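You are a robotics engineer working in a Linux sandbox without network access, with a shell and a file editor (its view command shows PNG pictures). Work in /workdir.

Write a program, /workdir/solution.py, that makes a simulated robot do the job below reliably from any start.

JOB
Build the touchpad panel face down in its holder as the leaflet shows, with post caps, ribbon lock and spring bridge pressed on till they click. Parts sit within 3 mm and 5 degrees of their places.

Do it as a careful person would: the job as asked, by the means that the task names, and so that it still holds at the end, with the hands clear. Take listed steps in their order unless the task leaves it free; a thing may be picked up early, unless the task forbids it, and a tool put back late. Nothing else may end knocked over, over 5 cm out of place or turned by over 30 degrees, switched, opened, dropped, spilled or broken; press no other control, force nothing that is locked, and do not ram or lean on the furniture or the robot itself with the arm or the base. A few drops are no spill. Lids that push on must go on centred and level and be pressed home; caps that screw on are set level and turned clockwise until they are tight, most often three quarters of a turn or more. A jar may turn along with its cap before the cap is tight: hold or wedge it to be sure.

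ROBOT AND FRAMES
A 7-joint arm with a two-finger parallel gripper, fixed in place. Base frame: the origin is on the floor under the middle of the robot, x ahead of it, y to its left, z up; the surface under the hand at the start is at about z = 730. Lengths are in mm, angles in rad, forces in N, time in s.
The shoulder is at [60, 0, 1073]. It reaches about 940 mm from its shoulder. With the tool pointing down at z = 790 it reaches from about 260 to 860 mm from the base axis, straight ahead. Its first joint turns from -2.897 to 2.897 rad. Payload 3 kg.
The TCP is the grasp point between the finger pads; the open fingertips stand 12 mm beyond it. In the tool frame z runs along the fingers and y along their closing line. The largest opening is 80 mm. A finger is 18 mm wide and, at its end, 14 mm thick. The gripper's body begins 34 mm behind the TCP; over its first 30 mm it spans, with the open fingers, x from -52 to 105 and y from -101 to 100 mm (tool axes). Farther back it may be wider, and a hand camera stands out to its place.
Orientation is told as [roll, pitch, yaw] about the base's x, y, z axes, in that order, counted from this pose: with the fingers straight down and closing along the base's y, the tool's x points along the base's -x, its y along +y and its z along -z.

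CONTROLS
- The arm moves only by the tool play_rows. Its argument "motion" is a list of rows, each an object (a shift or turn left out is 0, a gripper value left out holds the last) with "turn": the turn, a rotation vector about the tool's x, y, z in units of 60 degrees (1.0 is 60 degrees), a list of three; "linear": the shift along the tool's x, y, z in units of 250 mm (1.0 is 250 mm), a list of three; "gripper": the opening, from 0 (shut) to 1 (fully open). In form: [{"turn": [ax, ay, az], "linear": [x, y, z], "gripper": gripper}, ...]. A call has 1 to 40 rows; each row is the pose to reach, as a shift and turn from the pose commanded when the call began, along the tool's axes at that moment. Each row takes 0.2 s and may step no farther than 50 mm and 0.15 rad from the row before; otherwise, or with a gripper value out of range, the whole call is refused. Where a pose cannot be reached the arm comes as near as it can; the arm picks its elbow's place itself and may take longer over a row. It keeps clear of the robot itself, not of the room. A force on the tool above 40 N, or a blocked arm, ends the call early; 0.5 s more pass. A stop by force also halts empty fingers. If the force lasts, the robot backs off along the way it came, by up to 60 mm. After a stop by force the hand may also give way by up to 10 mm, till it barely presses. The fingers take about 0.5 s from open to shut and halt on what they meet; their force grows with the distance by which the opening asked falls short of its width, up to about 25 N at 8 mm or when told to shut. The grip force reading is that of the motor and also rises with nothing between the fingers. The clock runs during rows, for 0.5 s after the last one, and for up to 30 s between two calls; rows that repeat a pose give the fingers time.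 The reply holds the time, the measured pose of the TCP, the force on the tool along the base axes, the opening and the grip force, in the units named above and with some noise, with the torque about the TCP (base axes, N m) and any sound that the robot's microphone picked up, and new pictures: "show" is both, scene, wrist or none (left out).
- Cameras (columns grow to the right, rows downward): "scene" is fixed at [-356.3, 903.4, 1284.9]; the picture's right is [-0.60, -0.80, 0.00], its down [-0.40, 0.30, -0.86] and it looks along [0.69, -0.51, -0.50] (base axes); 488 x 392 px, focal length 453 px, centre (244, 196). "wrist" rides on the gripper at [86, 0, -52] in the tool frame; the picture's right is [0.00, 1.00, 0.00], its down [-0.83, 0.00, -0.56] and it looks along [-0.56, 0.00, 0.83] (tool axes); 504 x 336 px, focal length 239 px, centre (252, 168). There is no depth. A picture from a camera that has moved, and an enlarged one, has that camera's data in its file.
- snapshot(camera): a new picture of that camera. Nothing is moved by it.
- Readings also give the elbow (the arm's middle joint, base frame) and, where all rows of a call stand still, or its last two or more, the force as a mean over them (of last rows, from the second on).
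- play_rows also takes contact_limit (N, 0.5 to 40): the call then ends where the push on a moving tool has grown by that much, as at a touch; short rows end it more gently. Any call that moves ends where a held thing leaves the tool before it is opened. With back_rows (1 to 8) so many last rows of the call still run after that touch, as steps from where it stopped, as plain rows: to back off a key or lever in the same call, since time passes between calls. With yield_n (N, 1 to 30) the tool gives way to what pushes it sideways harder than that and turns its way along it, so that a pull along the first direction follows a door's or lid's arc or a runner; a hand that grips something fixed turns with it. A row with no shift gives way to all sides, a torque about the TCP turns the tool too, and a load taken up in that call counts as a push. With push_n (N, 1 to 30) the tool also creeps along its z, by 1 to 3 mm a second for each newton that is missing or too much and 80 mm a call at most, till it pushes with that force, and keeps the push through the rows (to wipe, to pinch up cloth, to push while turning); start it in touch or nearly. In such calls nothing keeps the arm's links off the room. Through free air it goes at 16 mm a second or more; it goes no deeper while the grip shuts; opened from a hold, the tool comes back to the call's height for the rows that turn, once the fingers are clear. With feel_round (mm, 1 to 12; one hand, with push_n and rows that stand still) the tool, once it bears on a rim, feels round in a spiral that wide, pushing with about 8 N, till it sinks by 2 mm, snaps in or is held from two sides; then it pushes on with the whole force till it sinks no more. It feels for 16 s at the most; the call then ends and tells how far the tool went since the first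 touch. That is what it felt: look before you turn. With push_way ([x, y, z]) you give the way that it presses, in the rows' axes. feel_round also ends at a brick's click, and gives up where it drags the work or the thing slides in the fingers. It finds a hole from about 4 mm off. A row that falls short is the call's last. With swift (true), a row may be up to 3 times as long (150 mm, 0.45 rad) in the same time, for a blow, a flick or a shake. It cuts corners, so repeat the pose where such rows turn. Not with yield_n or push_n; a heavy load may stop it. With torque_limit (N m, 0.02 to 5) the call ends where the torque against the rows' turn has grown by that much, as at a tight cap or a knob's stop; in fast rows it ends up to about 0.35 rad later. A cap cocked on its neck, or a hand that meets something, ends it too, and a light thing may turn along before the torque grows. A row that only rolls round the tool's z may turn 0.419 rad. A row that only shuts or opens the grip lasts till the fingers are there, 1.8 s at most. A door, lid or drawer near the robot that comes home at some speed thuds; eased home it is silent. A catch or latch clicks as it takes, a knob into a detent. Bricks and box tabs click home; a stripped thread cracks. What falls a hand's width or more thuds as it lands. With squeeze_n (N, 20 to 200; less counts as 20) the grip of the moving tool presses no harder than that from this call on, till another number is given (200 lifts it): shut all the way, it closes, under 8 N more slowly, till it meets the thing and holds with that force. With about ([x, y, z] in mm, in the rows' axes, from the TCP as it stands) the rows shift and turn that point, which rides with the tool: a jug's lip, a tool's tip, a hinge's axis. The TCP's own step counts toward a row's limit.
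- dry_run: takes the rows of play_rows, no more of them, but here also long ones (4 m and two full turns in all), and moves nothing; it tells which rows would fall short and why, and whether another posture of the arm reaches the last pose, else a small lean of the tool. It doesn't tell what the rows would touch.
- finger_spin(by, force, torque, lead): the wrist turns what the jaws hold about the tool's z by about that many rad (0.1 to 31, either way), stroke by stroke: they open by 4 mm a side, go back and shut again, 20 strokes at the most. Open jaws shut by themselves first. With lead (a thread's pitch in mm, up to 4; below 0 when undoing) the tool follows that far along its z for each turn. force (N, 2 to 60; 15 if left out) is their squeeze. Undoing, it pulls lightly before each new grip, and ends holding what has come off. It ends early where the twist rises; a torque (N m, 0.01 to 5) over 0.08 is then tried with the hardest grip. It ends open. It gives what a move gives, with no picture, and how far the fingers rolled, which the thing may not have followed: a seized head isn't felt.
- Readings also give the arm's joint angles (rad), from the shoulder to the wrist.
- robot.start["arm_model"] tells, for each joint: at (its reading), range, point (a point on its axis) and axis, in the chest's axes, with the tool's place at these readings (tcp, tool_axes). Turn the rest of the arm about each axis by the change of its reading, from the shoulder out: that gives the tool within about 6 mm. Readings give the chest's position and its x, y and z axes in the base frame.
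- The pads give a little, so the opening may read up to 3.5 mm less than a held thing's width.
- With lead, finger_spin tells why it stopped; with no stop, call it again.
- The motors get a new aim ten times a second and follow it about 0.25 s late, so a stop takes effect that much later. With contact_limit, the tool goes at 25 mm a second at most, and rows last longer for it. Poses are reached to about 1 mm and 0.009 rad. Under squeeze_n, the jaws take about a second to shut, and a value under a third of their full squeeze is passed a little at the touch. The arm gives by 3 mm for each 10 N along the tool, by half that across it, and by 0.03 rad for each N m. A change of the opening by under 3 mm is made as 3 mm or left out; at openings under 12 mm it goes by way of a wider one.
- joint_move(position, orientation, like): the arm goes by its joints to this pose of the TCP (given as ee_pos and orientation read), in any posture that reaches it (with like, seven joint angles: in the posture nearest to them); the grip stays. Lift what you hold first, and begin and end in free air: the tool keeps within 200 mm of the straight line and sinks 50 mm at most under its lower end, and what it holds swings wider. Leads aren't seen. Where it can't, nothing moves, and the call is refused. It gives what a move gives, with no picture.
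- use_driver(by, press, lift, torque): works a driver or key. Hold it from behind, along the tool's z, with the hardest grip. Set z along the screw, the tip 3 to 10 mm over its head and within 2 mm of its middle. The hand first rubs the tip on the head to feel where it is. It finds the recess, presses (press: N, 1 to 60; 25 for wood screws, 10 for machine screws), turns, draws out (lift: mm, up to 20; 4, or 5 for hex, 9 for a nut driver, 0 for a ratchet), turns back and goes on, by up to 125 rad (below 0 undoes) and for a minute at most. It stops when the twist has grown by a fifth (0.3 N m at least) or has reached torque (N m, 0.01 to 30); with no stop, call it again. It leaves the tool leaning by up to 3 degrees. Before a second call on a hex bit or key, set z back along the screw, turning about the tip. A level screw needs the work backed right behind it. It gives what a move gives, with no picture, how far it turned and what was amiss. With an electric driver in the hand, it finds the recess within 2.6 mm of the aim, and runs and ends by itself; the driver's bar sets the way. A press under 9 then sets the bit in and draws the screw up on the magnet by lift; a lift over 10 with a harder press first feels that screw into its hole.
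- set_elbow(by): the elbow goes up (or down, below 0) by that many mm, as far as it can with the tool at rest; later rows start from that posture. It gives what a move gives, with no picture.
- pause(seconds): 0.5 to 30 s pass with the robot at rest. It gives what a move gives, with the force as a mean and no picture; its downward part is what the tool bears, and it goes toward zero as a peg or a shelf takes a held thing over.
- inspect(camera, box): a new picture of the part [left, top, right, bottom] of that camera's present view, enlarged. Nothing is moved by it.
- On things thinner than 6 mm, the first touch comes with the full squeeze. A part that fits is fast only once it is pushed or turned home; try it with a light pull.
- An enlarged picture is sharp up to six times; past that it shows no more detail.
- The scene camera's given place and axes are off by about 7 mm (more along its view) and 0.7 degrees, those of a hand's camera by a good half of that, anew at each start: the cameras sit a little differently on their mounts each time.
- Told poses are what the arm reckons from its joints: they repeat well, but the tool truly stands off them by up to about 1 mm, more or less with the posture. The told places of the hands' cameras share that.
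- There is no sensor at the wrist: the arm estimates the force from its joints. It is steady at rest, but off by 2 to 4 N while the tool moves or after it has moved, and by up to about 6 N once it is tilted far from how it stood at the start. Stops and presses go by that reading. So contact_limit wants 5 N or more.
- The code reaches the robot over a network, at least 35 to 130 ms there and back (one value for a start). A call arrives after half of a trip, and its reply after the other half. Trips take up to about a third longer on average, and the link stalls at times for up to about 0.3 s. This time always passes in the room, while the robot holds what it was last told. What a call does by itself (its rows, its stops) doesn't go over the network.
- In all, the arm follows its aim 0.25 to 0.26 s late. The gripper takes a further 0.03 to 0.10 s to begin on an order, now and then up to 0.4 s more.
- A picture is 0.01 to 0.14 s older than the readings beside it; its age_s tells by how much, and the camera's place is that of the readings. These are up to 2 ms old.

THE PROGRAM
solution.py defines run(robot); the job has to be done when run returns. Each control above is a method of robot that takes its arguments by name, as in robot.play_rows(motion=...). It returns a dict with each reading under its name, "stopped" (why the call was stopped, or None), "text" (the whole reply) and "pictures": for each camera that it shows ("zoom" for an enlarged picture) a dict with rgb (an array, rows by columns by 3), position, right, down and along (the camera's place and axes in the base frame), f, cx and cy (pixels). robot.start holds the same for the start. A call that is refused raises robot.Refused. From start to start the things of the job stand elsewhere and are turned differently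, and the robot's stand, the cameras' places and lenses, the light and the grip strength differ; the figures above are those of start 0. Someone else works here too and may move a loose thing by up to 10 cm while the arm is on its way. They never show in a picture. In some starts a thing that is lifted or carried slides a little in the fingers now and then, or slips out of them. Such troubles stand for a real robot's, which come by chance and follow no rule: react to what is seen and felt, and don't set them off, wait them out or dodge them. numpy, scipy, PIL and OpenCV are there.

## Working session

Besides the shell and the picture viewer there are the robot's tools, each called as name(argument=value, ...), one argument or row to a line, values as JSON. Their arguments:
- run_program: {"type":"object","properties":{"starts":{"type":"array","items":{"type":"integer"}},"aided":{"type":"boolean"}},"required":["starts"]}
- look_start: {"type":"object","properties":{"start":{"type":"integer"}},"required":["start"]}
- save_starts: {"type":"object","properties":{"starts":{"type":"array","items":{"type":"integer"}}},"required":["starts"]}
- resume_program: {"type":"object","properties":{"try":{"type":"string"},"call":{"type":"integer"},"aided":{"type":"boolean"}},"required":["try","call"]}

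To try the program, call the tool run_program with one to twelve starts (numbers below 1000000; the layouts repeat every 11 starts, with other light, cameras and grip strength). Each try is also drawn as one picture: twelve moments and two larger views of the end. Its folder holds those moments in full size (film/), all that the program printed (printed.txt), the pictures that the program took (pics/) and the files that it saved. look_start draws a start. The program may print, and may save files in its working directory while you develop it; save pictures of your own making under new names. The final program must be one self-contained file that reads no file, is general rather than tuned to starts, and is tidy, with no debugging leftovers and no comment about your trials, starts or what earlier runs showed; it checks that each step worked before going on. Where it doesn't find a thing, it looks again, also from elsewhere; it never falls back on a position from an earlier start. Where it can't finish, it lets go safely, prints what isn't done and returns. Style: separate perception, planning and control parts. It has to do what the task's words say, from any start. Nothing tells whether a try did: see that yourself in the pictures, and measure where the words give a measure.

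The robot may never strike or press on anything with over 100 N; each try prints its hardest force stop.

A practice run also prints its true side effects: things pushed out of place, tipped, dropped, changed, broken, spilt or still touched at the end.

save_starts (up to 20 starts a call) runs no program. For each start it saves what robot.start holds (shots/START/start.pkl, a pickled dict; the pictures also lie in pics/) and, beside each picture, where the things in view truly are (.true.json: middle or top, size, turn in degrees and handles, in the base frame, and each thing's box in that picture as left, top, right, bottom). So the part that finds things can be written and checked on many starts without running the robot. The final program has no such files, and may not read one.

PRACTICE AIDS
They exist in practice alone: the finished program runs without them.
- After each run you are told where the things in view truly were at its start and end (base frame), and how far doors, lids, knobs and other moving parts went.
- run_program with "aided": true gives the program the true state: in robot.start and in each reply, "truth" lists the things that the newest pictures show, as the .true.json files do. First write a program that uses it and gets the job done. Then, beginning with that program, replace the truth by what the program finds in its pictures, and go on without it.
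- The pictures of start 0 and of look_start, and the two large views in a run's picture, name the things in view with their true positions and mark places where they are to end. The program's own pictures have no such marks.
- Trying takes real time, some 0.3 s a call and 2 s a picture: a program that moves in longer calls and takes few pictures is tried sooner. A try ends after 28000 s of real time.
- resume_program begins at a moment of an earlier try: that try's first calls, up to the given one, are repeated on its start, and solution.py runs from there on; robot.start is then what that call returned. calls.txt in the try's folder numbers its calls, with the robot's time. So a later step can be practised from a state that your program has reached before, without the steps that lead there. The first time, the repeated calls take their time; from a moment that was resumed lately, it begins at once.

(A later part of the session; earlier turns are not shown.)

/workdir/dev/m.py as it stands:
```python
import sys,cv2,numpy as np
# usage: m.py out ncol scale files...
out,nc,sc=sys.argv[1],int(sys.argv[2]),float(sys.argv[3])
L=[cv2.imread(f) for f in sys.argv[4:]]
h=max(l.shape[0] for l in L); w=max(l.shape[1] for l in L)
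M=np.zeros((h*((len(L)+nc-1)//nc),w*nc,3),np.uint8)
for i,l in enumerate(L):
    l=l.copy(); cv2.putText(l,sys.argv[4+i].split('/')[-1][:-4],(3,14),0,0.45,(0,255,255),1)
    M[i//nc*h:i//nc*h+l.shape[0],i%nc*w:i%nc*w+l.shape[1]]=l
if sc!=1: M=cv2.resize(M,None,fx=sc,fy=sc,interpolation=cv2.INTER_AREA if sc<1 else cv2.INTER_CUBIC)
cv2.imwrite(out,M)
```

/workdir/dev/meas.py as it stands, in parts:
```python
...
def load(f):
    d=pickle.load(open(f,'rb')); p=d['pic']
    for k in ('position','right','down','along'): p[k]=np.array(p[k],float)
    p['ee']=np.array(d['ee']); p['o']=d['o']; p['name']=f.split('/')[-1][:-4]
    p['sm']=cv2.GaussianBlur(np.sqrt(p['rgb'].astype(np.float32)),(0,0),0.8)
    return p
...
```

```bash
cd /workdir; python3 -c "
import pickle,numpy as np
np.set_printoptions(suppress=True,linewidth=200)
L=pickle.load(open('runs/008_start8/log.pkl','rb'))
for t,e,r,q,f,s in L: print(t,e.round(1),(r*1000).round(0).astype(int),q,s or '')
"
```

```text
 [-0.1 -0.8 -0.1] [ 3  1 -3] [0.223, 0.456, -0.021, 2.065, 0.023, 0.623, -0.112] 
same [-0.2 -0.7  0. ] [ 3 -1 -3] [0.223, 0.454, -0.021, 2.065, 0.023, 0.621, -0.11] 
same [-0.2 -0.7  0. ] [ 3 -1 -3] [0.223, 0.454, -0.021, 2.065, 0.023, 0.621, -0.11] 
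same [-0.2 -0.7  0. ] [ 3 -1 -3] [0.223, 0.454, -0.021, 2.065, 0.023, 0.621, -0.11] 
same [-0.2 -0.7  0. ] [ 3 -1 -3] [0.223, 0.454, -0.021, 2.065, 0.023, 0.621, -0.11] 
same [-0.2 -0.7  0. ] [ 3 -1 -3] [0.223, 0.454, -0.021, 2.065, 0.023, 0.621, -0.11] 
same [-0.2 -0.7  0. ] [ 3 -1 -3] [0.223, 0.454, -0.021, 2.065, 0.023, 0.621, -0.11] 
same [-0.2 -0.7  0. ] [ 3 -1 -3] [0.223, 0.454, -0.021, 2.065, 0.023, 0.621, -0.11] 
same [-0.2 -0.7  0. ] [ 3 -1 -3] [0.223, 0.454, -0.021, 2.065, 0.023, 0.621, -0.11] 
samelong [-0.2 -0.7  0. ] [ 3 -1 -3] [0.223, 0.454, -0.021, 2.065, 0.023, 0.621, -0.11] 
samelong [-0.2 -0.7  0. ] [ 3 -1 -3] [0.223, 0.454, -0.021, 2.065, 0.023, 0.621, -0.11] 
samelong [-0.2 -0.7  0. ] [ 3 -1 -3] [0.223, 0.454, -0.021, 2.065, 0.023, 0.621, -0.11] 
samelong [-0.2 -0.7  0. ] [ 3 -1 -3] [0.223, 0.454, -0.021, 2.065, 0.023, 0.621, -0.11] 
samelong [-0.2 -0.7  0. ] [ 3 -1 -3] [0.223, 0.454, -0.021, 2.065, 0.023, 0.621, -0.11] 
samelong [-0.2 -0.7  0. ] [ 3 -1 -3] [0.223, 0.454, -0.021, 2.065, 0.023, 0.621, -0.11] 
samelong [-0.2 -0.7  0. ] [ 3 -1 -3] [0.223, 0.454, -0.021, 2.065, 0.023, 0.621, -0.11] 
samelong [-0.2 -0.7  0. ] [ 3 -1 -3] [0.223, 0.454, -0.021, 2.065, 0.023, 0.621, -0.11] 
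down2 [-0.3 -0.6 -0.4] [ 3 -1 -3] [0.223, 0.459, -0.021, 2.065, 0.023, 0.618, -0.11] 
down2 [-0.4 -0.6 -0.1] [ 3  1 -3] [0.223, 0.463, -0.021, 2.065, 0.023, 0.614, -0.11] 
down2 [-0.3 -0.5 -0.4] [ 3  1 -3] [0.223, 0.468, -0.019, 2.065, 0.023, 0.609, -0.11] 
down2 [-0.6 -0.5 -0.3] [ 3 -1 -3] [0.223, 0.471, -0.019, 2.063, 0.023, 0.606, -0.11] 
down2 [-0.2 -0.4  0.5] [ 3 -1 -3] [0.222, 0.475, -0.019, 2.063, 0.023, 0.604, -0.11] 
down2 [-0.1 -0.6  0.3] [ 3 -1 -3] [0.222, 0.478, -0.019, 2.063, 0.023, 0.599, -0.112] 
down2 [-0.1 -0.5  0.1] [ 3 -1 -3] [0.222, 0.483, -0.019, 2.061, 0.023, 0.595, -0.112] 
down2 [ 0.  -0.6  0. ] [ 3 -1 -3] [0.222, 0.489, -0.019, 2.061, 0.023, 0.592, -0.112] 
down2 [-0.1 -0.6 -0.2] [ 3 -1 -3] [0.222, 0.492, -0.019, 2.061, 0.023, 0.588, -0.112] 
down2 [-0.3 -0.5 -0.1] [ 3  1 -3] [0.222, 0.497, -0.019, 2.059, 0.023, 0.585, -0.112] 
down2 [-0.3 -0.5 -0.1] [ 3  1 -3] [0.222, 0.501, -0.019, 2.059, 0.023, 0.581, -0.112] 
down2 [ 0.  -0.4 -0.3] [ 3 -1 -3] [0.222, 0.506, -0.017, 2.059, 0.023, 0.576, -0.112] 
x.2 [ 0.  -0.4 -0.1] [ 3 -1 -3] [0.222, 0.504, -0.019, 2.059, 0.023, 0.576, -0.112] 
x.2 [-0.2 -0.4 -0.2] [ 3 -1 -3] [0.222, 0.506, -0.019, 2.059, 0.023, 0.576, -0.112] 
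x.2 [-0.4 -0.4 -0.2] [ 3 -1 -3] [0.222, 0.506, -0.019, 2.059, 0.023, 0.576, -0.112] 
x.2 [-0.6 -0.4 -0.2] [ 3 -1 -3] [0.222, 0.506, -0.019, 2.059, 0.023, 0.576, -0.112] 
x.2 [ 0.  -1.1  0.1] [ 3 -1 -3] [0.22, 0.506, -0.019, 2.056, 0.023, 0.578, -0.113] 
x.2 [-0.3 -1.   0. ] [ 3 -1 -3] [0.22, 0.506, -0.019, 2.056, 0.023, 0.578, -0.113] 
x.2 [-0.2 -0.3  0. ] [ 3 -1 -3] [0.222, 0.508, -0.017, 2.053, 0.023, 0.579, -0.112] 
x.2 [-0.5 -0.5 -0.1] [ 3 -1 -3] [0.222, 0.508, -0.017, 2.054, 0.023, 0.579, -0.112] 
x.2 [-0.6 -0.5 -0.1] [ 3 -1 -3] [0.222, 0.508, -0.017, 2.054, 0.023, 0.579, -0.112] 
x.2 [ 0.4 -1.1 -0.1] [ 3 -1 -3] [0.22, 0.51, -0.019, 2.051, 0.023, 0.579, -0.113] 
x.2 [ 0.  -1.  -0.2] [ 3 -1 -3] [0.22, 0.51, -0.019, 2.051, 0.023, 0.579, -0.113] 
x.2 [-0.1 -1.  -0.2] [ 3 -1 -3] [0.22, 0.51, -0.019, 2.051, 0.023, 0.579, -0.113] 
yaw.002 [ 0.4 -1.1 -0.1] [ 3 -1 -3] [0.22, 0.506, -0.019, 2.056, 0.023, 0.578, -0.113] 
yaw.002 [-0.4 -0.4 -0.1] [ 3 -1 -5] [0.222, 0.504, -0.017, 2.059, 0.023, 0.576, -0.112] 
yaw.002 [-0.4 -0.5 -0.1] [ 4 -1  1] [0.22, 0.504, -0.016, 2.059, 0.021, 0.576, -0.119] 
yaw.002 [-0.4 -0.5 -0.1] [ 4 -1 -1] [0.22, 0.504, -0.016, 2.059, 0.021, 0.576, -0.119] 
yaw.002 [-0.4 -0.5 -0.1] [ 4 -1 -3] [0.22, 0.504, -0.016, 2.059, 0.021, 0.576, -0.119] 
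yaw.002 [-0.4 -0.5 -0.1] [ 4 -1 -5] [0.22, 0.504, -0.016, 2.059, 0.021, 0.576, -0.119] 
yaw.002 [-0.4 -0.5 -0.1] [ 4 -1 -7] [0.22, 0.504, -0.016, 2.059, 0.021, 0.576, -0.119] 
yaw.002 [-0.4 -0.5 -0.1] [ 3 -1  0] [0.218, 0.504, -0.014, 2.059, 0.021, 0.576, -0.127] 
yaw.002 [-0.4 -0.5 -0.1] [ 3 -1 -2] [0.218, 0.504, -0.014, 2.059, 0.021, 0.576, -0.127] 
yaw.002 [-0.4 -0.5 -0.1] [ 3 -1 -4] [0.218, 0.504, -0.014, 2.059, 0.021, 0.576, -0.127] 
yaw.002 [-0.4 -0.4 -0.1] [ 3 -1 -6] [0.218, 0.504, -0.014, 2.059, 0.021, 0.576, -0.127] 
yaw.002 [-0.4 -0.5 -0.1] [ 4 -1  3] [0.216, 0.504, -0.012, 2.059, 0.019, 0.576, -0.134] 
up [-0.3 -0.8 -0.1] [-3  4  2] [0.225, 0.456, -0.021, 2.059, 0.012, 0.63, -0.106] 
dn30 [ 0.1 -0.4 -0.7] [-3  4  2] [0.223, 0.52, -0.019, 2.053, 0.014, 0.574, -0.108] 
up [-0.2 -0.3  0.4] [-3  4  2] [0.223, 0.456, -0.019, 2.059, 0.01, 0.632, -0.106] 
dn30 [-0.1 -0.7  0.3] [-3  4  2] [0.222, 0.518, -0.017, 2.053, 0.012, 0.576, -0.106] 
up [ 0.  -0.5  0.5] [-3  4  2] [0.222, 0.456, -0.017, 2.059, 0.01, 0.632, -0.105] 
dn30 [-0.1 -0.6  0.2] [-3  4  2] [0.22, 0.52, -0.016, 2.053, 0.01, 0.576, -0.105] 
up [-0.1 -0.5 -0.2] [-3  4  2] [0.22, 0.456, -0.016, 2.059, 0.009, 0.63, -0.103] 
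dn30 [ 0.  -0.4  0.1] [-3  4  2] [0.218, 0.52, -0.014, 2.051, 0.009, 0.576, -0.105] 
up [-0.2 -0.2 -0.3] [-3  4  2] [0.218, 0.457, -0.014, 2.059, 0.007, 0.63, -0.103] 
dn30 [ 0.1 -0.5  0.2] [-3  4  2] [0.216, 0.52, -0.012, 2.051, 0.007, 0.576, -0.103] 
up [ 0.2 -0.4  0.3] [-3  4  2] [0.215, 0.456, -0.012, 2.059, 0.005, 0.632, -0.103] 
dn30 [ 0.2 -0.3 -0.4] [-3  4  2] [0.215, 0.52, -0.01, 2.051, 0.007, 0.576, -0.103] 
up [ 0.4 -0.6 -0.2] [-3  4  2] [0.213, 0.457, -0.01, 2.058, 0.005, 0.632, -0.101] 
dn30c [ 0.4 -0.6 -0.1] [-3  4  2] [0.211, 0.52, -0.009, 2.051, 0.005, 0.576, -0.101] 
up [ 0.1 -0.7  0.1] [-3  4  2] [0.211, 0.457, -0.009, 2.059, 0.003, 0.63, -0.101] 
dn30c [ 0.2 -0.6  0.2] [-3  4  2] [0.211, 0.52, -0.007, 2.051, 0.003, 0.576, -0.101] 
up [-0.3 -0.8  0. ] [-3  4  2] [0.209, 0.456, -0.007, 2.059, 0.002, 0.63, -0.099] 
dn30c [ 0.2 -0.7  0.3] [-3  4  2] [0.209, 0.52, -0.005, 2.053, 0.002, 0.576, -0.099] 
up [ 0.1 -0.7  0.1] [-3  4  2] [0.208, 0.456, -0.005, 2.059, 0.0, 0.63, -0.099] 
dn30c [ 0.1 -0.6  0.1] [-3  4  2] [0.208, 0.52, -0.003, 2.051, 0.0, 0.576, -0.099] 
up [ 0.2 -0.7 -0.1] [-3  4  2] [0.206, 0.457, -0.003, 2.059, 0.0, 0.63, -0.098] 
dn30c [ 0.4 -0.6  0.2] [-3  4  2] [0.206, 0.52, -0.003, 2.051, -0.002, 0.576, -0.098] 
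up [ 0.1 -0.7 -0.3] [-3  4  2] [0.206, 0.457, -0.002, 2.059, -0.002, 0.63, -0.098] 
dn30c [ 0.3 -0.8  0.2] [-3  4  2] [0.227, 0.52, -0.024, 2.051, 0.019, 0.576, -0.112] 
```

```bash
cd /workdir; mkdir -p src
cat > src/a_geometry.py <<'E'
"""Assembles the touchpad panel in its holder, in the order of the leaflet.

Lengths are in mm, angles in rad and forces in N. Poses are 4 x 4 matrices in
the base frame unless their name says otherwise.
"""
from dataclasses import dataclass, field

import cv2
import numpy as np
from scipy.spatial.transform import Rotation


class Failure(Exception):
    """A step could not be done."""


# ---------------------------------------------------------------------------
# Geometry
# ---------------------------------------------------------------------------

FINGERS_DOWN = np.diag([-1.0, 1.0, -1.0, 1.0])


def pose(position=(0, 0, 0), turn=(0, 0, 0)):
    """The pose with this position and rotation vector."""
    matrix = np.eye(4)
    matrix[:3, :3] = Rotation.from_rotvec(turn).as_matrix()
    matrix[:3, 3] = position
    return matrix


def level_pose(x, y, z, yaw=0.0):
    return pose((x, y, z), (0, 0, yaw))


def tool_pose(position, yaw, lean=0.0):
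    """Fingers down, turned by yaw, their tips leaning toward the yaw's direction."""
    return pose(position, (0, 0, yaw)) @ pose(turn=(0, -lean, 0)) @ FINGERS_DOWN


def inverse(matrix):
    return np.linalg.inv(matrix)


def apply(matrix, points):
    return np.asarray(points, float) @ matrix[:3, :3].T + matrix[:3, 3]


def shifted(matrix, by):
    return pose(by) @ matrix


def turn_of(matrix):
    return Rotation.from_matrix(matrix[:3, :3]).as_rotvec()


def yaw_of(matrix):
    """The turn about the vertical, taken from the y axis."""
    return np.arctan2(-matrix[0, 1], matrix[1, 1])


def tilt_of(matrix):
    return np.arccos(np.clip(matrix[2, 2], -1, 1))


def wrap(angle, low=-np.pi):
    return (angle - low) % (2 * np.pi) + low


def norm(vector, axis=None):
    return np.linalg.norm(vector, axis=axis)


def gap(a, b):
    """The level distance between two poses."""
    return norm(a[:2, 3] - b[:2, 3])


def blend(a, b, share):
    """The pose that lies this share of the straight way from a to b."""
    result = a @ pose(turn=share * turn_of(inverse(a) @ b))
    result[:3, 3] = a[:3, 3] + share * (b[:3, 3] - a[:3, 3])
    return result

E
cat > dev/collect1.py <<'E'
import pickle
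def run(robot):
    last=robot.start
    def meas(r): return pose(r['ee_pos'])@pose(turn=Rotation.from_euler('xyz',r['orientation']).as_rotvec())@FINGERS_DOWN
    def go(T):
        nonlocal last
        A=meas(last); D=inverse(A)@T
        n=int(max(1,np.ceil(norm(D[:3,3])/45),np.ceil(norm(turn_of(D))/0.14)))
        rows=[]
        for i in list(range(1,n+1))+[n]:
            B=inverse(A)@blend(A,T,i/n); rows.append({'linear':(B[:3,3]/250).tolist(),'turn':(turn_of(B)/(np.pi/3)).tolist()})
        last=robot.play_rows(motion=rows,show='wrist')
        out.append(dict(pic=last['pictures']['wrist'],tool=meas(last),truth=last.get('truth'),q=last['joint angles']))
    out=[]
    T={t['name']:np.array(t['centre']) for t in robot.start['truth']}
    az0=np.radians(10) if np.arctan2(T['touchpad'][1],T['touchpad'][0])<0.1 else np.radians(48)
    for r,z,lean,azs in((400,990,-0.12,(40,0,-40)),(620,960,0,(-45,-15,15,45))):
        for a in azs:
            az=az0+np.radians(a); go(tool_pose((60+r*np.cos(az),r*np.sin(az),z),az,lean))
    pickle.dump(dict(views=out,truth=robot.start['truth']),open('survey.pkl','wb'))
E
cat src/a_geometry.py dev/collect1.py > solution.py
```

```text
(no output)
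```

run_program(
  starts=[11,12,13,14,15,16,17,18,19,20,21],
  aided=true,
)

```text
start 11: the program ran to its end; ended at 17 s after 7 calls; force stops 0; side effects: none; picture: runs/009_start11/film.png
truly, at the start (base frame, mm): display lens middle [241.0, 592.0, 737.0], turned 75.0 degrees; touchpad middle [641.0, 350.0, 745.0], turned -137.0 degrees; backing plate middle [283.0, 810.0, 736.0], turned -48.0 degrees; circuit board middle [96.0, 582.0, 742.0], turned 134.0 degrees; grey spacer middle [234.0, 349.0, 738.0], turned 11.0 degrees; grey spacer middle [174.0, 639.0, 738.0], turned 27.0 degrees; grey spacer middle [533.0, 219.0, 738.0], turned -106.0 degrees; grey spacer middle [178.0, 465.0, 738.0], turned -37.0 degrees; door button middle [730.0, 271.0, 742.0], turned -16.0 degrees; button spring middle [379.0, 309.0, 738.0], turned 77.0 degrees; post cap middle [625.0, 245.0, 736.0], turned -14.0 degrees; post cap middle [537.0, 120.0, 736.0], turned -29.0 degrees; post cap middle [276.0, 414.0, 736.0], turned -27.0 degrees; post cap middle [331.0, 239.0, 736.0], turned 96.0 degrees; ribbon lock middle [275.0, 327.0, 737.0], turned -74.0 degrees; spring bridge middle [652.0, 155.0, 743.0], turned -136.0 degrees
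truly, at the end (base frame, mm): display lens middle [241.0, 592.0, 737.0], turned 75.0 degrees; touchpad middle [641.0, 350.0, 745.0], turned -137.0 degrees; backing plate middle [283.0, 810.0, 736.0], turned -48.0 degrees; circuit board middle [96.0, 582.0, 742.0], turned 134.0 degrees; grey spacer middle [234.0, 349.0, 738.0], turned 11.0 degrees; grey spacer middle [174.0, 639.0, 738.0], turned 27.0 degrees; grey spacer middle [533.0, 219.0, 738.0], turned -106.0 degrees; grey spacer middle [178.0, 465.0, 738.0], turned -37.0 degrees; door button middle [730.0, 271.0, 742.0], turned -16.0 degrees; button spring middle [379.0, 309.0, 738.0], turned 77.0 degrees; post cap middle [276.0, 414.0, 736.0], turned -27.0 degrees; post cap middle [331.0, 239.0, 736.0], turned 96.0 degrees; ribbon lock middle [275.0, 327.0, 737.0], turned -74.0 degrees; spring bridge middle [652.0, 155.0, 743.0], turned -136.0 degrees; blue plug middle [-14.0, 711.0, 736.0], turned -45.0 degrees; blue plug middle [-45.0, 742.0, 736.0], turned -45.0 degrees

start 12: the program ran to its end; ended at 18 s after 7 calls; force stops 0; side effects: none; picture: runs/009_start12/film.png
truly, at the start (base frame, mm): display lens middle [214.0, 591.0, 737.0], turned 73.0 degrees; touchpad middle [709.0, 273.0, 745.0], turned 166.0 degrees; backing plate middle [301.0, 727.0, 736.0], turned 83.0 degrees; circuit board middle [249.0, 387.0, 742.0], turned -60.0 degrees; grey spacer middle [424.0, 122.0, 738.0], turned 34.0 degrees; grey spacer middle [286.0, 510.0, 738.0], turned -55.0 degrees; grey spacer middle [600.0, 474.0, 738.0], turned 86.0 degrees; grey spacer middle [457.0, 194.0, 738.0], turned -81.0 degrees; door button middle [832.0, 178.0, 742.0], turned 145.0 degrees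; post cap middle [363.0, 259.0, 736.0], turned 156.0 degrees; post cap middle [634.0, -60.0, 736.0], turned -157.0 degrees; post cap middle [444.0, 252.0, 736.0], turned 24.0 degrees; post cap middle [556.0, 418.0, 736.0], turned 138.0 degrees; ribbon lock middle [689.0, 22.0, 737.0], turned -45.0 degrees; spring bridge middle [608.0, 163.0, 743.0], turned 93.0 degrees; panel frame middle [491.0, 363.0, 753.0], turned -45.0 degrees
truly, at the end (base frame, mm): display lens middle [214.0, 591.0, 737.0], turned 73.0 degrees; touchpad middle [709.0, 273.0, 745.0], turned 166.0 degrees; backing plate middle [301.0, 727.0, 736.0], turned 83.0 degrees; circuit board middle [249.0, 387.0, 742.0], turned -60.0 degrees; grey spacer middle [424.0, 122.0, 738.0], turned 34.0 degrees; grey spacer middle [286.0, 510.0, 738.0], turned -55.0 degrees; grey spacer middle [600.0, 474.0, 738.0], turned 86.0 degrees; grey spacer middle [457.0, 194.0, 738.0], turned -81.0 degrees; post cap middle [363.0, 259.0, 736.0], turned 156.0 degrees; post cap middle [444.0, 252.0, 736.0], turned 24.0 degrees; post cap middle [556.0, 418.0, 736.0], turned 138.0 degrees; blue plug middle [56.0, 640.0, 736.0], turned -45.0 degrees; blue plug middle [25.0, 672.0, 736.0], turned -45.0 degrees; black plug middle [-7.0, 704.0, 736.0], turned -45.0 degrees; black plug middle [-38.0, 735.0, 736.0], turned -45.0 degrees; blue lead middle [105.0, 720.0, 733.0]

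start 13: the program ran to its end; ended at 16 s after 7 calls; force stops 1, the hardest at 79 N; side effects: none; picture: runs/009_start13/film.png
truly, at the start (base frame, mm): display lens middle [550.0, 606.0, 737.0], turned -160.0 degrees; touchpad middle [739.0, -158.0, 745.0], turned 172.0 degrees; backing plate middle [691.0, 537.0, 736.0], turned -175.0 degrees; circuit board middle [476.0, 422.0, 742.0], turned 108.0 degrees; grey spacer middle [460.0, 551.0, 738.0], turned -138.0 degrees; grey spacer middle [469.0, 43.0, 738.0], turned 122.0 degrees; grey spacer middle [460.0, -85.0, 738.0], turned -66.0 degrees; grey spacer middle [629.0, 410.0, 738.0], turned 153.0 degrees; door button middle [666.0, -33.0, 742.0], turned -68.0 degrees; button spring middle [409.0, -216.0, 738.0], turned -32.0 degrees; post cap middle [537.0, -87.0, 736.0], turned 42.0 degrees; post cap middle [571.0, -117.0, 736.0], turned -95.0 degrees; post cap middle [484.0, -16.0, 736.0], turned -154.0 degrees; ribbon lock middle [611.0, -103.0, 737.0], turned -179.0 degrees; spring bridge middle [387.0, -85.0, 743.0], turned 8.0 degrees; panel frame middle [604.0, 160.0, 753.0], turned -90.0 degrees
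truly, at the end (base frame, mm): display lens middle [550.0, 606.0, 737.0], turned -160.0 degrees; touchpad middle [739.0, -158.0, 745.0], turned 172.0 degrees; backing plate middle [691.0, 537.0, 736.0], turned -175.0 degrees; circuit board middle [476.0, 422.0, 742.0], turned 108.0 degrees; grey spacer middle [460.0, 551.0, 738.0], turned -138.0 degrees; grey spacer middle [469.0, 43.0, 738.0], turned 122.0 degrees; grey spacer middle [460.0, -85.0, 738.0], turned -66.0 degrees; grey spacer middle [629.0, 410.0, 738.0], turned 153.0 degrees; door button middle [666.0, -33.0, 742.0], turned -68.0 degrees; button spring middle [409.0, -216.0, 738.0], turned -32.0 degrees; post cap middle [537.0, -87.0, 736.0], turned 42.0 degrees; post cap middle [571.0, -117.0, 736.0], turned -95.0 degrees; post cap middle [484.0, -16.0, 736.0], turned -154.0 degrees; ribbon lock middle [611.0, -103.0, 737.0], turned -179.0 degrees; spring bridge middle [387.0, -85.0, 743.0], turned 8.0 degrees; blue plug middle [493.0, 663.0, 736.0], turned -90.0 degrees

start 14: the program ran to its end; ended at 17 s after 7 calls; force stops 0; side effects: none; picture: runs/009_start14/film.png
truly, at the start (base frame, mm): display lens middle [35.0, 533.0, 737.0], turned 175.0 degrees; touchpad middle [618.0, 279.0, 745.0], turned -52.0 degrees; backing plate middle [259.0, 791.0, 736.0], turned 61.0 degrees; circuit board middle [179.0, 594.0, 742.0], turned 130.0 degrees; grey spacer middle [325.0, 297.0, 738.0], turned -162.0 degrees; grey spacer middle [357.0, 732.0, 738.0], turned 72.0 degrees; grey spacer middle [309.0, 391.0, 738.0], turned -51.0 degrees; grey spacer middle [347.0, 327.0, 738.0], turned 116.0 degrees; door button middle [695.0, 104.0, 742.0], turned -131.0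 degrees; button spring middle [729.0, 217.0, 738.0], turned 92.0 degrees; post cap middle [521.0, 484.0, 736.0], turned 104.0 degrees; post cap middle [445.0, 138.0, 736.0], turned 138.0 degrees; post cap middle [455.0, 573.0, 736.0], turned -37.0 degrees; post cap middle [449.0, 243.0, 736.0], turned -129.0 degrees; ribbon lock middle [262.0, 316.0, 737.0], turned 126.0 degrees; spring bridge middle [555.0, 222.0, 743.0], turned 46.0 degrees
truly, at the end (base frame, mm): display lens middle [35.0, 533.0, 737.0], turned 175.0 degrees; backing plate middle [259.0, 791.0, 736.0], turned 61.0 degrees; circuit board middle [179.0, 594.0, 742.0], turned 130.0 degrees; grey spacer middle [357.0, 732.0, 738.0], turned 72.0 degrees; door button middle [695.0, 104.0, 742.0], turned -131.0 degrees; post cap middle [455.0, 573.0, 736.0], turned -37.0 degrees; ribbon lock middle [262.0, 316.0, 737.0], turned 126.0 degrees; blue plug middle [-14.0, 711.0, 736.0], turned -45.0 degrees; blue plug middle [-45.0, 742.0, 736.0], turned -45.0 degrees; blue lead middle [35.0, 791.0, 733.0]; black plug middle [-78.0, 775.0, 736.0], turned -45.0 degrees; black plug middle [-109.0, 806.0, 736.0], turned -45.0 degrees; black lead middle [-29.0, 855.0, 733.0]

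start 15: the program ran to its end; ended at 17 s after 7 calls; force stops 0; side effects: none; picture: runs/009_start15/film.png
truly, at the start (base frame, mm): display lens middle [82.0, 639.0, 737.0], turned -140.0 degrees; touchpad middle [790.0, 368.0, 745.0], turned 46.0 degrees; backing plate middle [322.0, 819.0, 736.0], turned 70.0 degrees; circuit board middle [257.0, 525.0, 742.0], turned -121.0 degrees; grey spacer middle [664.0, 499.0, 738.0], turned -90.0 degrees; grey spacer middle [411.0, 695.0, 738.0], turned 91.0 degrees; grey spacer middle [402.0, 436.0, 738.0], turned 145.0 degrees; grey spacer middle [422.0, 379.0, 738.0], turned 175.0 degrees; door button middle [549.0, 209.0, 742.0], turned -142.0 degrees; button spring middle [664.0, 350.0, 738.0], turned -117.0 degrees; post cap middle [675.0, 261.0, 736.0], turned -158.0 degrees; post cap middle [600.0, 245.0, 736.0], turned -114.0 degrees; post cap middle [515.0, 637.0, 736.0], turned -47.0 degrees; post cap middle [769.0, 450.0, 736.0], turned 112.0 degrees; ribbon lock middle [442.0, 255.0, 737.0], turned -150.0 degrees; spring bridge middle [769.0, 217.0, 743.0], turned 25.0 degrees
truly, at the end (base frame, mm): display lens middle [82.0, 639.0, 737.0], turned -140.0 degrees; touchpad middle [790.0, 368.0, 745.0], turned 46.0 degrees; backing plate middle [322.0, 819.0, 736.0], turned 70.0 degrees; circuit board middle [257.0, 525.0, 742.0], turned -121.0 degrees; grey spacer middle [664.0, 499.0, 738.0], turned -90.0 degrees; grey spacer middle [411.0, 695.0, 738.0], turned 91.0 degrees; grey spacer middle [402.0, 436.0, 738.0], turned 145.0 degrees; grey spacer middle [422.0, 379.0, 738.0], turned 175.0 degrees; door button middle [549.0, 209.0, 742.0], turned -142.0 degrees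; post cap middle [675.0, 261.0, 736.0], turned -158.0 degrees; post cap middle [600.0, 245.0, 736.0], turned -114.0 degrees; post cap middle [515.0, 637.0, 736.0], turned -47.0 degrees; ribbon lock middle [442.0, 255.0, 737.0], turned -150.0 degrees; spring bridge middle [769.0, 217.0, 743.0], turned 25.0 degrees; blue plug middle [92.0, 747.0, 736.0], turned -45.0 degrees; blue plug middle [61.0, 778.0, 736.0], turned -45.0 degrees

start 16: the program ran to its end; ended at 17 s after 7 calls; force stops 0; side effects: none; picture: runs/009_start16/film.png
truly, at the start (base frame, mm): display lens middle [389.0, 677.0, 737.0], turned -50.0 degrees; touchpad middle [689.0, 320.0, 745.0], turned -25.0 degrees; backing plate middle [305.0, 829.0, 736.0], turned 90.0 degrees; circuit board middle [202.0, 552.0, 742.0], turned -28.0 degrees; grey spacer middle [360.0, 420.0, 738.0], turned 22.0 degrees; grey spacer middle [401.0, 372.0, 738.0], turned 110.0 degrees; grey spacer middle [623.0, 258.0, 738.0], turned -140.0 degrees; grey spacer middle [497.0, 306.0, 738.0], turned 125.0 degrees; door button middle [824.0, 219.0, 742.0], turned 114.0 degrees; button spring middle [671.0, 145.0, 738.0], turned 97.0 degrees; post cap middle [553.0, 308.0, 736.0], turned -105.0 degrees; post cap middle [437.0, 422.0, 736.0], turned 27.0 degrees; post cap middle [326.0, 388.0, 736.0], turned -11.0 degrees; ribbon lock middle [605.0, 541.0, 737.0], turned -156.0 degrees; spring bridge middle [547.0, 223.0, 743.0], turned -124.0 degrees
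truly, at the end (base frame, mm): display lens middle [389.0, 677.0, 737.0], turned -50.0 degrees; touchpad middle [689.0, 320.0, 745.0], turned -25.0 degrees; backing plate middle [305.0, 829.0, 736.0], turned 90.0 degrees; circuit board middle [202.0, 552.0, 742.0], turned -28.0 degrees; grey spacer middle [360.0, 420.0, 738.0], turned 22.0 degrees; grey spacer middle [401.0, 372.0, 738.0], turned 110.0 degrees; grey spacer middle [623.0, 258.0, 738.0], turned -140.0 degrees; grey spacer middle [497.0, 306.0, 738.0], turned 125.0 degrees; door button middle [824.0, 219.0, 742.0], turned 114.0 degrees; post cap middle [553.0, 308.0, 736.0], turned -105.0 degrees; post cap middle [437.0, 422.0, 736.0], turned 27.0 degrees; post cap middle [326.0, 388.0, 736.0], turned -11.0 degrees; ribbon lock middle [605.0, 541.0, 737.0], turned -156.0 degrees; spring bridge middle [547.0, 223.0, 743.0], turned -124.0 degrees; blue plug middle [56.0, 782.0, 736.0], turned -45.0 degrees; blue plug middle [25.0, 813.0, 736.0], turned -45.0 degrees

start 17: the program ran to its end; ended at 17 s after 7 calls; force stops 0; side effects: none; picture: runs/009_start17/film.png
truly, at the start (base frame, mm): display lens middle [333.0, 573.0, 737.0], turned -5.0 degrees; touchpad middle [641.0, 178.0, 745.0], turned -132.0 degrees; backing plate middle [238.0, 684.0, 736.0], turned 69.0 degrees; circuit board middle [80.0, 473.0, 742.0], turned 125.0 degrees; grey spacer middle [406.0, 532.0, 738.0], turned -61.0 degrees; grey spacer middle [182.0, 349.0, 738.0], turned -89.0 degrees; grey spacer middle [280.0, 228.0, 738.0], turned 75.0 degrees; grey spacer middle [324.0, 248.0, 738.0], turned 26.0 degrees; door button middle [528.0, 197.0, 742.0], turned 128.0 degrees; post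 cap middle [502.0, -23.0, 736.0], turned 32.0 degrees; post cap middle [555.0, -12.0, 736.0], turned -20.0 degrees; post cap middle [320.0, 311.0, 736.0], turned -157.0 degrees; post cap middle [482.0, 36.0, 736.0], turned 27.0 degrees; ribbon lock middle [822.0, 294.0, 737.0], turned 123.0 degrees; spring bridge middle [731.0, 0.0, 743.0], turned 92.0 degrees; panel frame middle [420.0, 363.0, 753.0], turned -45.0 degrees
truly, at the end (base frame, mm): display lens middle [333.0, 573.0, 737.0], turned -5.0 degrees; touchpad middle [641.0, 178.0, 745.0], turned -132.0 degrees; backing plate middle [238.0, 684.0, 736.0], turned 69.0 degrees; circuit board middle [80.0, 473.0, 742.0], turned 125.0 degrees; grey spacer middle [406.0, 532.0, 738.0], turned -61.0 degrees; grey spacer middle [182.0, 349.0, 738.0], turned -89.0 degrees; grey spacer middle [280.0, 228.0, 738.0], turned 75.0 degrees; grey spacer middle [324.0, 248.0, 738.0], turned 26.0 degrees; door button middle [528.0, 197.0, 742.0], turned 128.0 degrees; post cap middle [502.0, -23.0, 736.0], turned 32.0 degrees; post cap middle [555.0, -12.0, 736.0], turned -20.0 degrees; post cap middle [320.0, 311.0, 736.0], turned -157.0 degrees; post cap middle [482.0, 36.0, 736.0], turned 27.0 degrees; ribbon lock middle [822.0, 294.0, 737.0], turned 123.0 degrees; spring bridge middle [731.0, 0.0, 743.0], turned 92.0 degrees; blue plug middle [-14.0, 640.0, 736.0], turned -45.0 degrees

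start 18: the program ran to its end; ended at 17 s after 7 calls; force stops 0; side effects: none; picture: runs/009_start18/film.png
truly, at the start (base frame, mm): display lens middle [116.0, 657.0, 737.0], turned 57.0 degrees; touchpad middle [650.0, 213.0, 745.0], turned -144.0 degrees; backing plate middle [318.0, 804.0, 736.0], turned -17.0 degrees; circuit board middle [233.0, 570.0, 742.0], turned 53.0 degrees; grey spacer middle [117.0, 585.0, 738.0], turned -66.0 degrees; grey spacer middle [581.0, 643.0, 738.0], turned 50.0 degrees; grey spacer middle [436.0, 398.0, 738.0], turned -152.0 degrees; grey spacer middle [504.0, 649.0, 738.0], turned 9.0 degrees; door button middle [594.0, 309.0, 742.0], turned 124.0 degrees; button spring middle [286.0, 478.0, 738.0], turned 100.0 degrees; post cap middle [390.0, 370.0, 736.0], turned -137.0 degrees; post cap middle [639.0, 531.0, 736.0], turned 67.0 degrees; post cap middle [757.0, 208.0, 736.0], turned -155.0 degrees; post cap middle [746.0, 496.0, 736.0], turned -124.0 degrees; ribbon lock middle [378.0, 321.0, 737.0], turned 8.0 degrees; spring bridge middle [752.0, 91.0, 743.0], turned -158.0 degrees
truly, at the end (base frame, mm): display lens middle [116.0, 657.0, 737.0], turned 57.0 degrees; touchpad middle [650.0, 213.0, 745.0], turned -144.0 degrees; backing plate middle [318.0, 804.0, 736.0], turned -17.0 degrees; circuit board middle [233.0, 570.0, 742.0], turned 53.0 degrees; grey spacer middle [117.0, 585.0, 738.0], turned -66.0 degrees; grey spacer middle [581.0, 643.0, 738.0], turned 50.0 degrees; grey spacer middle [436.0, 398.0, 738.0], turned -152.0 degrees; grey spacer middle [504.0, 649.0, 738.0], turned 9.0 degrees; door button middle [594.0, 309.0, 742.0], turned 124.0 degrees; button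 spring middle [286.0, 478.0, 738.0], turned 100.0 degrees; post cap middle [390.0, 370.0, 736.0], turned -137.0 degrees; ribbon lock middle [378.0, 321.0, 737.0], turned 8.0 degrees; spring bridge middle [752.0, 91.0, 743.0], turned -158.0 degrees; blue plug middle [56.0, 782.0, 736.0], turned -45.0 degrees; blue plug middle [25.0, 813.0, 736.0], turned -45.0 degrees; black plug middle [-7.0, 846.0, 736.0], turned -45.0 degrees

start 19: the program ran to its end; ended at 16 s after 7 calls; force stops 1, the hardest at 53 N; side effects: none; picture: runs/009_start19/film.png
truly, at the start (base frame, mm): display lens middle [462.0, 498.0, 737.0], turned 158.0 degrees; touchpad middle [648.0, -140.0, 745.0], turned 161.0 degrees; backing plate middle [663.0, 397.0, 736.0], turned -170.0 degrees; circuit board middle [483.0, 345.0, 742.0], turned -86.0 degrees; grey spacer middle [455.0, -117.0, 738.0], turned -112.0 degrees; grey spacer middle [476.0, -177.0, 738.0], turned -133.0 degrees; grey spacer middle [439.0, 113.0, 738.0], turned 57.0 degrees; grey spacer middle [482.0, -6.0, 738.0], turned 120.0 degrees; door button middle [543.0, -130.0, 742.0], turned 170.0 degrees; button spring middle [777.0, 45.0, 738.0], turned -52.0 degrees; post cap middle [525.0, 15.0, 736.0], turned 66.0 degrees; post cap middle [545.0, 101.0, 736.0], turned -120.0 degrees; post cap middle [776.0, 133.0, 736.0], turned -79.0 degrees; ribbon lock middle [508.0, 152.0, 737.0], turned 172.0 degrees; spring bridge middle [638.0, -268.0, 743.0], turned -71.0 degrees
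truly, at the end (base frame, mm): display lens middle [462.0, 498.0, 737.0], turned 158.0 degrees; touchpad middle [648.0, -140.0, 745.0], turned 161.0 degrees; backing plate middle [663.0, 397.0, 736.0], turned -170.0 degrees; circuit board middle [483.0, 345.0, 742.0], turned -86.0 degrees; grey spacer middle [455.0, -117.0, 738.0], turned -112.0 degrees; grey spacer middle [476.0, -177.0, 738.0], turned -133.0 degrees; grey spacer middle [439.0, 113.0, 738.0], turned 57.0 degrees; grey spacer middle [482.0, -6.0, 738.0], turned 120.0 degrees; door button middle [543.0, -130.0, 742.0], turned 170.0 degrees; button spring middle [777.0, 45.0, 738.0], turned -52.0 degrees; post cap middle [525.0, 15.0, 736.0], turned 66.0 degrees; post cap middle [545.0, 101.0, 736.0], turned -120.0 degrees; post cap middle [776.0, 133.0, 736.0], turned -79.0 degrees; ribbon lock middle [508.0, 152.0, 737.0], turned 172.0 degrees; spring bridge middle [638.0, -268.0, 743.0], turned -71.0 degrees; blue plug middle [543.0, 613.0, 736.0], turned -90.0 degrees

start 20: the program ran to its end; ended at 17 s after 7 calls; force stops 0; side effects: none; picture: runs/009_start20/film.png
truly, at the start (base frame, mm): display lens middle [11.0, 614.0, 737.0], turned -17.0 degrees; touchpad middle [672.0, 293.0, 745.0], turned 163.0 degrees; backing plate middle [257.0, 766.0, 736.0], turned 51.0 degrees; circuit board middle [164.0, 562.0, 742.0], turned 141.0 degrees; grey spacer middle [114.0, 481.0, 738.0], turned 175.0 degrees; grey spacer middle [417.0, 229.0, 738.0], turned -21.0 degrees; grey spacer middle [133.0, 429.0, 738.0], turned 105.0 degrees; door button middle [559.0, 473.0, 742.0], turned 97.0 degrees; button spring middle [344.0, 217.0, 738.0], turned 120.0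 degrees; post cap middle [382.0, 310.0, 736.0], turned 127.0 degrees; post cap middle [236.0, 381.0, 736.0], turned -178.0 degrees; post cap middle [571.0, 127.0, 736.0], turned 58.0 degrees; ribbon lock middle [526.0, 92.0, 737.0], turned -1.0 degrees; spring bridge middle [718.0, 101.0, 743.0], turned -166.0 degrees; panel frame middle [420.0, 434.0, 753.0], turned -45.0 degrees; blue plug middle [-14.0, 711.0, 736.0], turned -45.0 degrees
truly, at the end (base frame, mm): display lens middle [11.0, 614.0, 737.0], turned -17.0 degrees; touchpad middle [672.0, 293.0, 745.0], turned 163.0 degrees; backing plate middle [257.0, 766.0, 736.0], turned 51.0 degrees; circuit board middle [164.0, 562.0, 742.0], turned 141.0 degrees; grey spacer middle [114.0, 481.0, 738.0], turned 175.0 degrees; grey spacer middle [417.0, 229.0, 738.0], turned -21.0 degrees; grey spacer middle [133.0, 429.0, 738.0], turned 105.0 degrees; door button middle [559.0, 473.0, 742.0], turned 97.0 degrees; post cap middle [382.0, 310.0, 736.0], turned 127.0 degrees; post cap middle [236.0, 381.0, 736.0], turned -178.0 degrees; ribbon lock middle [526.0, 92.0, 737.0], turned -1.0 degrees; spring bridge middle [718.0, 101.0, 743.0], turned -166.0 degrees; blue plug middle [-14.0, 711.0, 736.0], turned -45.0 degrees; blue plug middle [-45.0, 742.0, 736.0], turned -45.0 degrees; blue lead middle [35.0, 791.0, 733.0]; black plug middle [-78.0, 775.0, 736.0], turned -45.0 degrees

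start 21: the program ran to its end; ended at 17 s after 7 calls; force stops 0; side effects: none; picture: runs/009_start21/film.png
truly, at the start (base frame, mm): display lens middle [-13.0, 567.0, 737.0], turned -116.0 degrees; touchpad middle [568.0, 212.0, 745.0], turned -128.0 degrees; backing plate middle [327.0, 717.0, 736.0], turned 5.0 degrees; circuit board middle [195.0, 532.0, 742.0], turned 123.0 degrees; grey spacer middle [493.0, 529.0, 738.0], turned 150.0 degrees; grey spacer middle [268.0, 374.0, 738.0], turned -92.0 degrees; grey spacer middle [351.0, 269.0, 738.0], turned 103.0 degrees; grey spacer middle [549.0, 469.0, 738.0], turned -67.0 degrees; door button middle [744.0, 140.0, 742.0], turned -130.0 degrees; button spring middle [879.0, 292.0, 738.0], turned 62.0 degrees; post cap middle [443.0, 566.0, 736.0], turned -97.0 degrees; post cap middle [386.0, 250.0, 736.0], turned -96.0 degrees; post cap middle [579.0, 73.0, 736.0], turned 7.0 degrees; post cap middle [604.0, 422.0, 736.0], turned -101.0 degrees; ribbon lock middle [672.0, 264.0, 737.0], turned -109.0 degrees; spring bridge middle [644.0, 38.0, 743.0], turned -81.0 degrees
truly, at the end (base frame, mm): display lens middle [-13.0, 567.0, 737.0], turned -116.0 degrees; touchpad middle [568.0, 212.0, 745.0], turned -128.0 degrees; backing plate middle [327.0, 717.0, 736.0], turned 5.0 degrees; circuit board middle [195.0, 532.0, 742.0], turned 123.0 degrees; grey spacer middle [493.0, 529.0, 738.0], turned 150.0 degrees; grey spacer middle [268.0, 374.0, 738.0], turned -92.0 degrees; grey spacer middle [351.0, 269.0, 738.0], turned 103.0 degrees; grey spacer middle [549.0, 469.0, 738.0], turned -67.0 degrees; door button middle [744.0, 140.0, 742.0], turned -130.0 degrees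; post cap middle [443.0, 566.0, 736.0], turned -97.0 degrees; post cap middle [386.0, 250.0, 736.0], turned -96.0 degrees; post cap middle [579.0, 73.0, 736.0], turned 7.0 degrees; post cap middle [604.0, 422.0, 736.0], turned -101.0 degrees; ribbon lock middle [672.0, 264.0, 737.0], turned -109.0 degrees; spring bridge middle [644.0, 38.0, 743.0], turned -81.0 degrees; blue plug middle [21.0, 676.0, 736.0], turned -45.0 degrees
```

```bash
cd /workdir; cat runs/009_start13/calls.txt; cat > dev/s1.py <<'E'
import pickle,cv2,numpy as np
for s in (13,19):
    d=pickle.load(open(f'/workdir/runs/009_start{s}/survey.pkl','rb'))
    for v in d['views']: print(s,v['tool'][:3,3].round(),v['q'])
L=[]
for s in (13,15):
    d=pickle.load(open(f'/workdir/runs/009_start{s}/survey.pkl','rb'))
    L+=[v['pic']['rgb'] for v in d['views']]+[d['views'][0]['pic']['rgb']*0]
cv2.imwrite('/workdir/view/a.png',cv2.resize(np.vstack([np.hstack(L[i:i+4]) for i in range(0,16,4)])[:,:,::-1],None,fx=.8,fy=.8,interpolation=cv2.INTER_AREA))
E
python3 dev/s1.py
```

```text
1 2.2 s play_rows
2 4.3 s play_rows
3 6.5 s play_rows
4 8.1 s play_rows
5 10.4 s play_rows
6 13.5 s play_rows
7 15.9 s play_rows
13 [316. 306. 990.] [0.784, -0.271, 0.091, 2.566, 0.026, 0.967, -0.014]
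13 [456.  70. 989.] [0.386, -0.269, -0.215, 2.562, -0.059, 0.962, 0.042]
13 [ 406. -200.  991.] [0.007, -0.314, -0.527, 2.564, -0.19, 0.979, 0.152]
13 [ 510. -297.  971.] [0.005, 0.148, -0.6, 2.176, 0.106, 0.895, -0.072]
13 [677. -54. 961.] [0.211, 0.347, -0.319, 1.92, 0.141, 0.894, -0.091]
13 [621. 261. 960.] [0.538, 0.335, -0.108, 1.916, 0.04, 0.894, -0.03]
13 [414. 507. 960.] [0.824, 0.335, 0.147, 1.918, -0.063, 0.895, 0.038]
19 [317. 306. 990.] [1.079, -0.274, -0.206, 2.566, -0.066, 0.965, 0.051]
19 [454.  68. 990.] [0.684, -0.307, -0.51, 2.566, -0.175, 0.976, 0.138]
19 [ 406. -199.  990.] [0.29, -0.386, -0.805, 2.557, -0.316, 1.011, 0.25]
19 [ 561. -350.  961.] [0.168, 0.449, -0.845, 1.936, 0.403, 0.941, -0.258]
19 [677. -53. 962.] [0.494, 0.4, -0.632, 1.911, 0.3, 0.923, -0.195]
19 [622. 262. 959.] [0.815, 0.363, -0.408, 1.913, 0.18, 0.904, -0.12]
19 [415. 508. 960.] [1.133, 0.339, -0.185, 1.916, 0.075, 0.895, -0.049]
```

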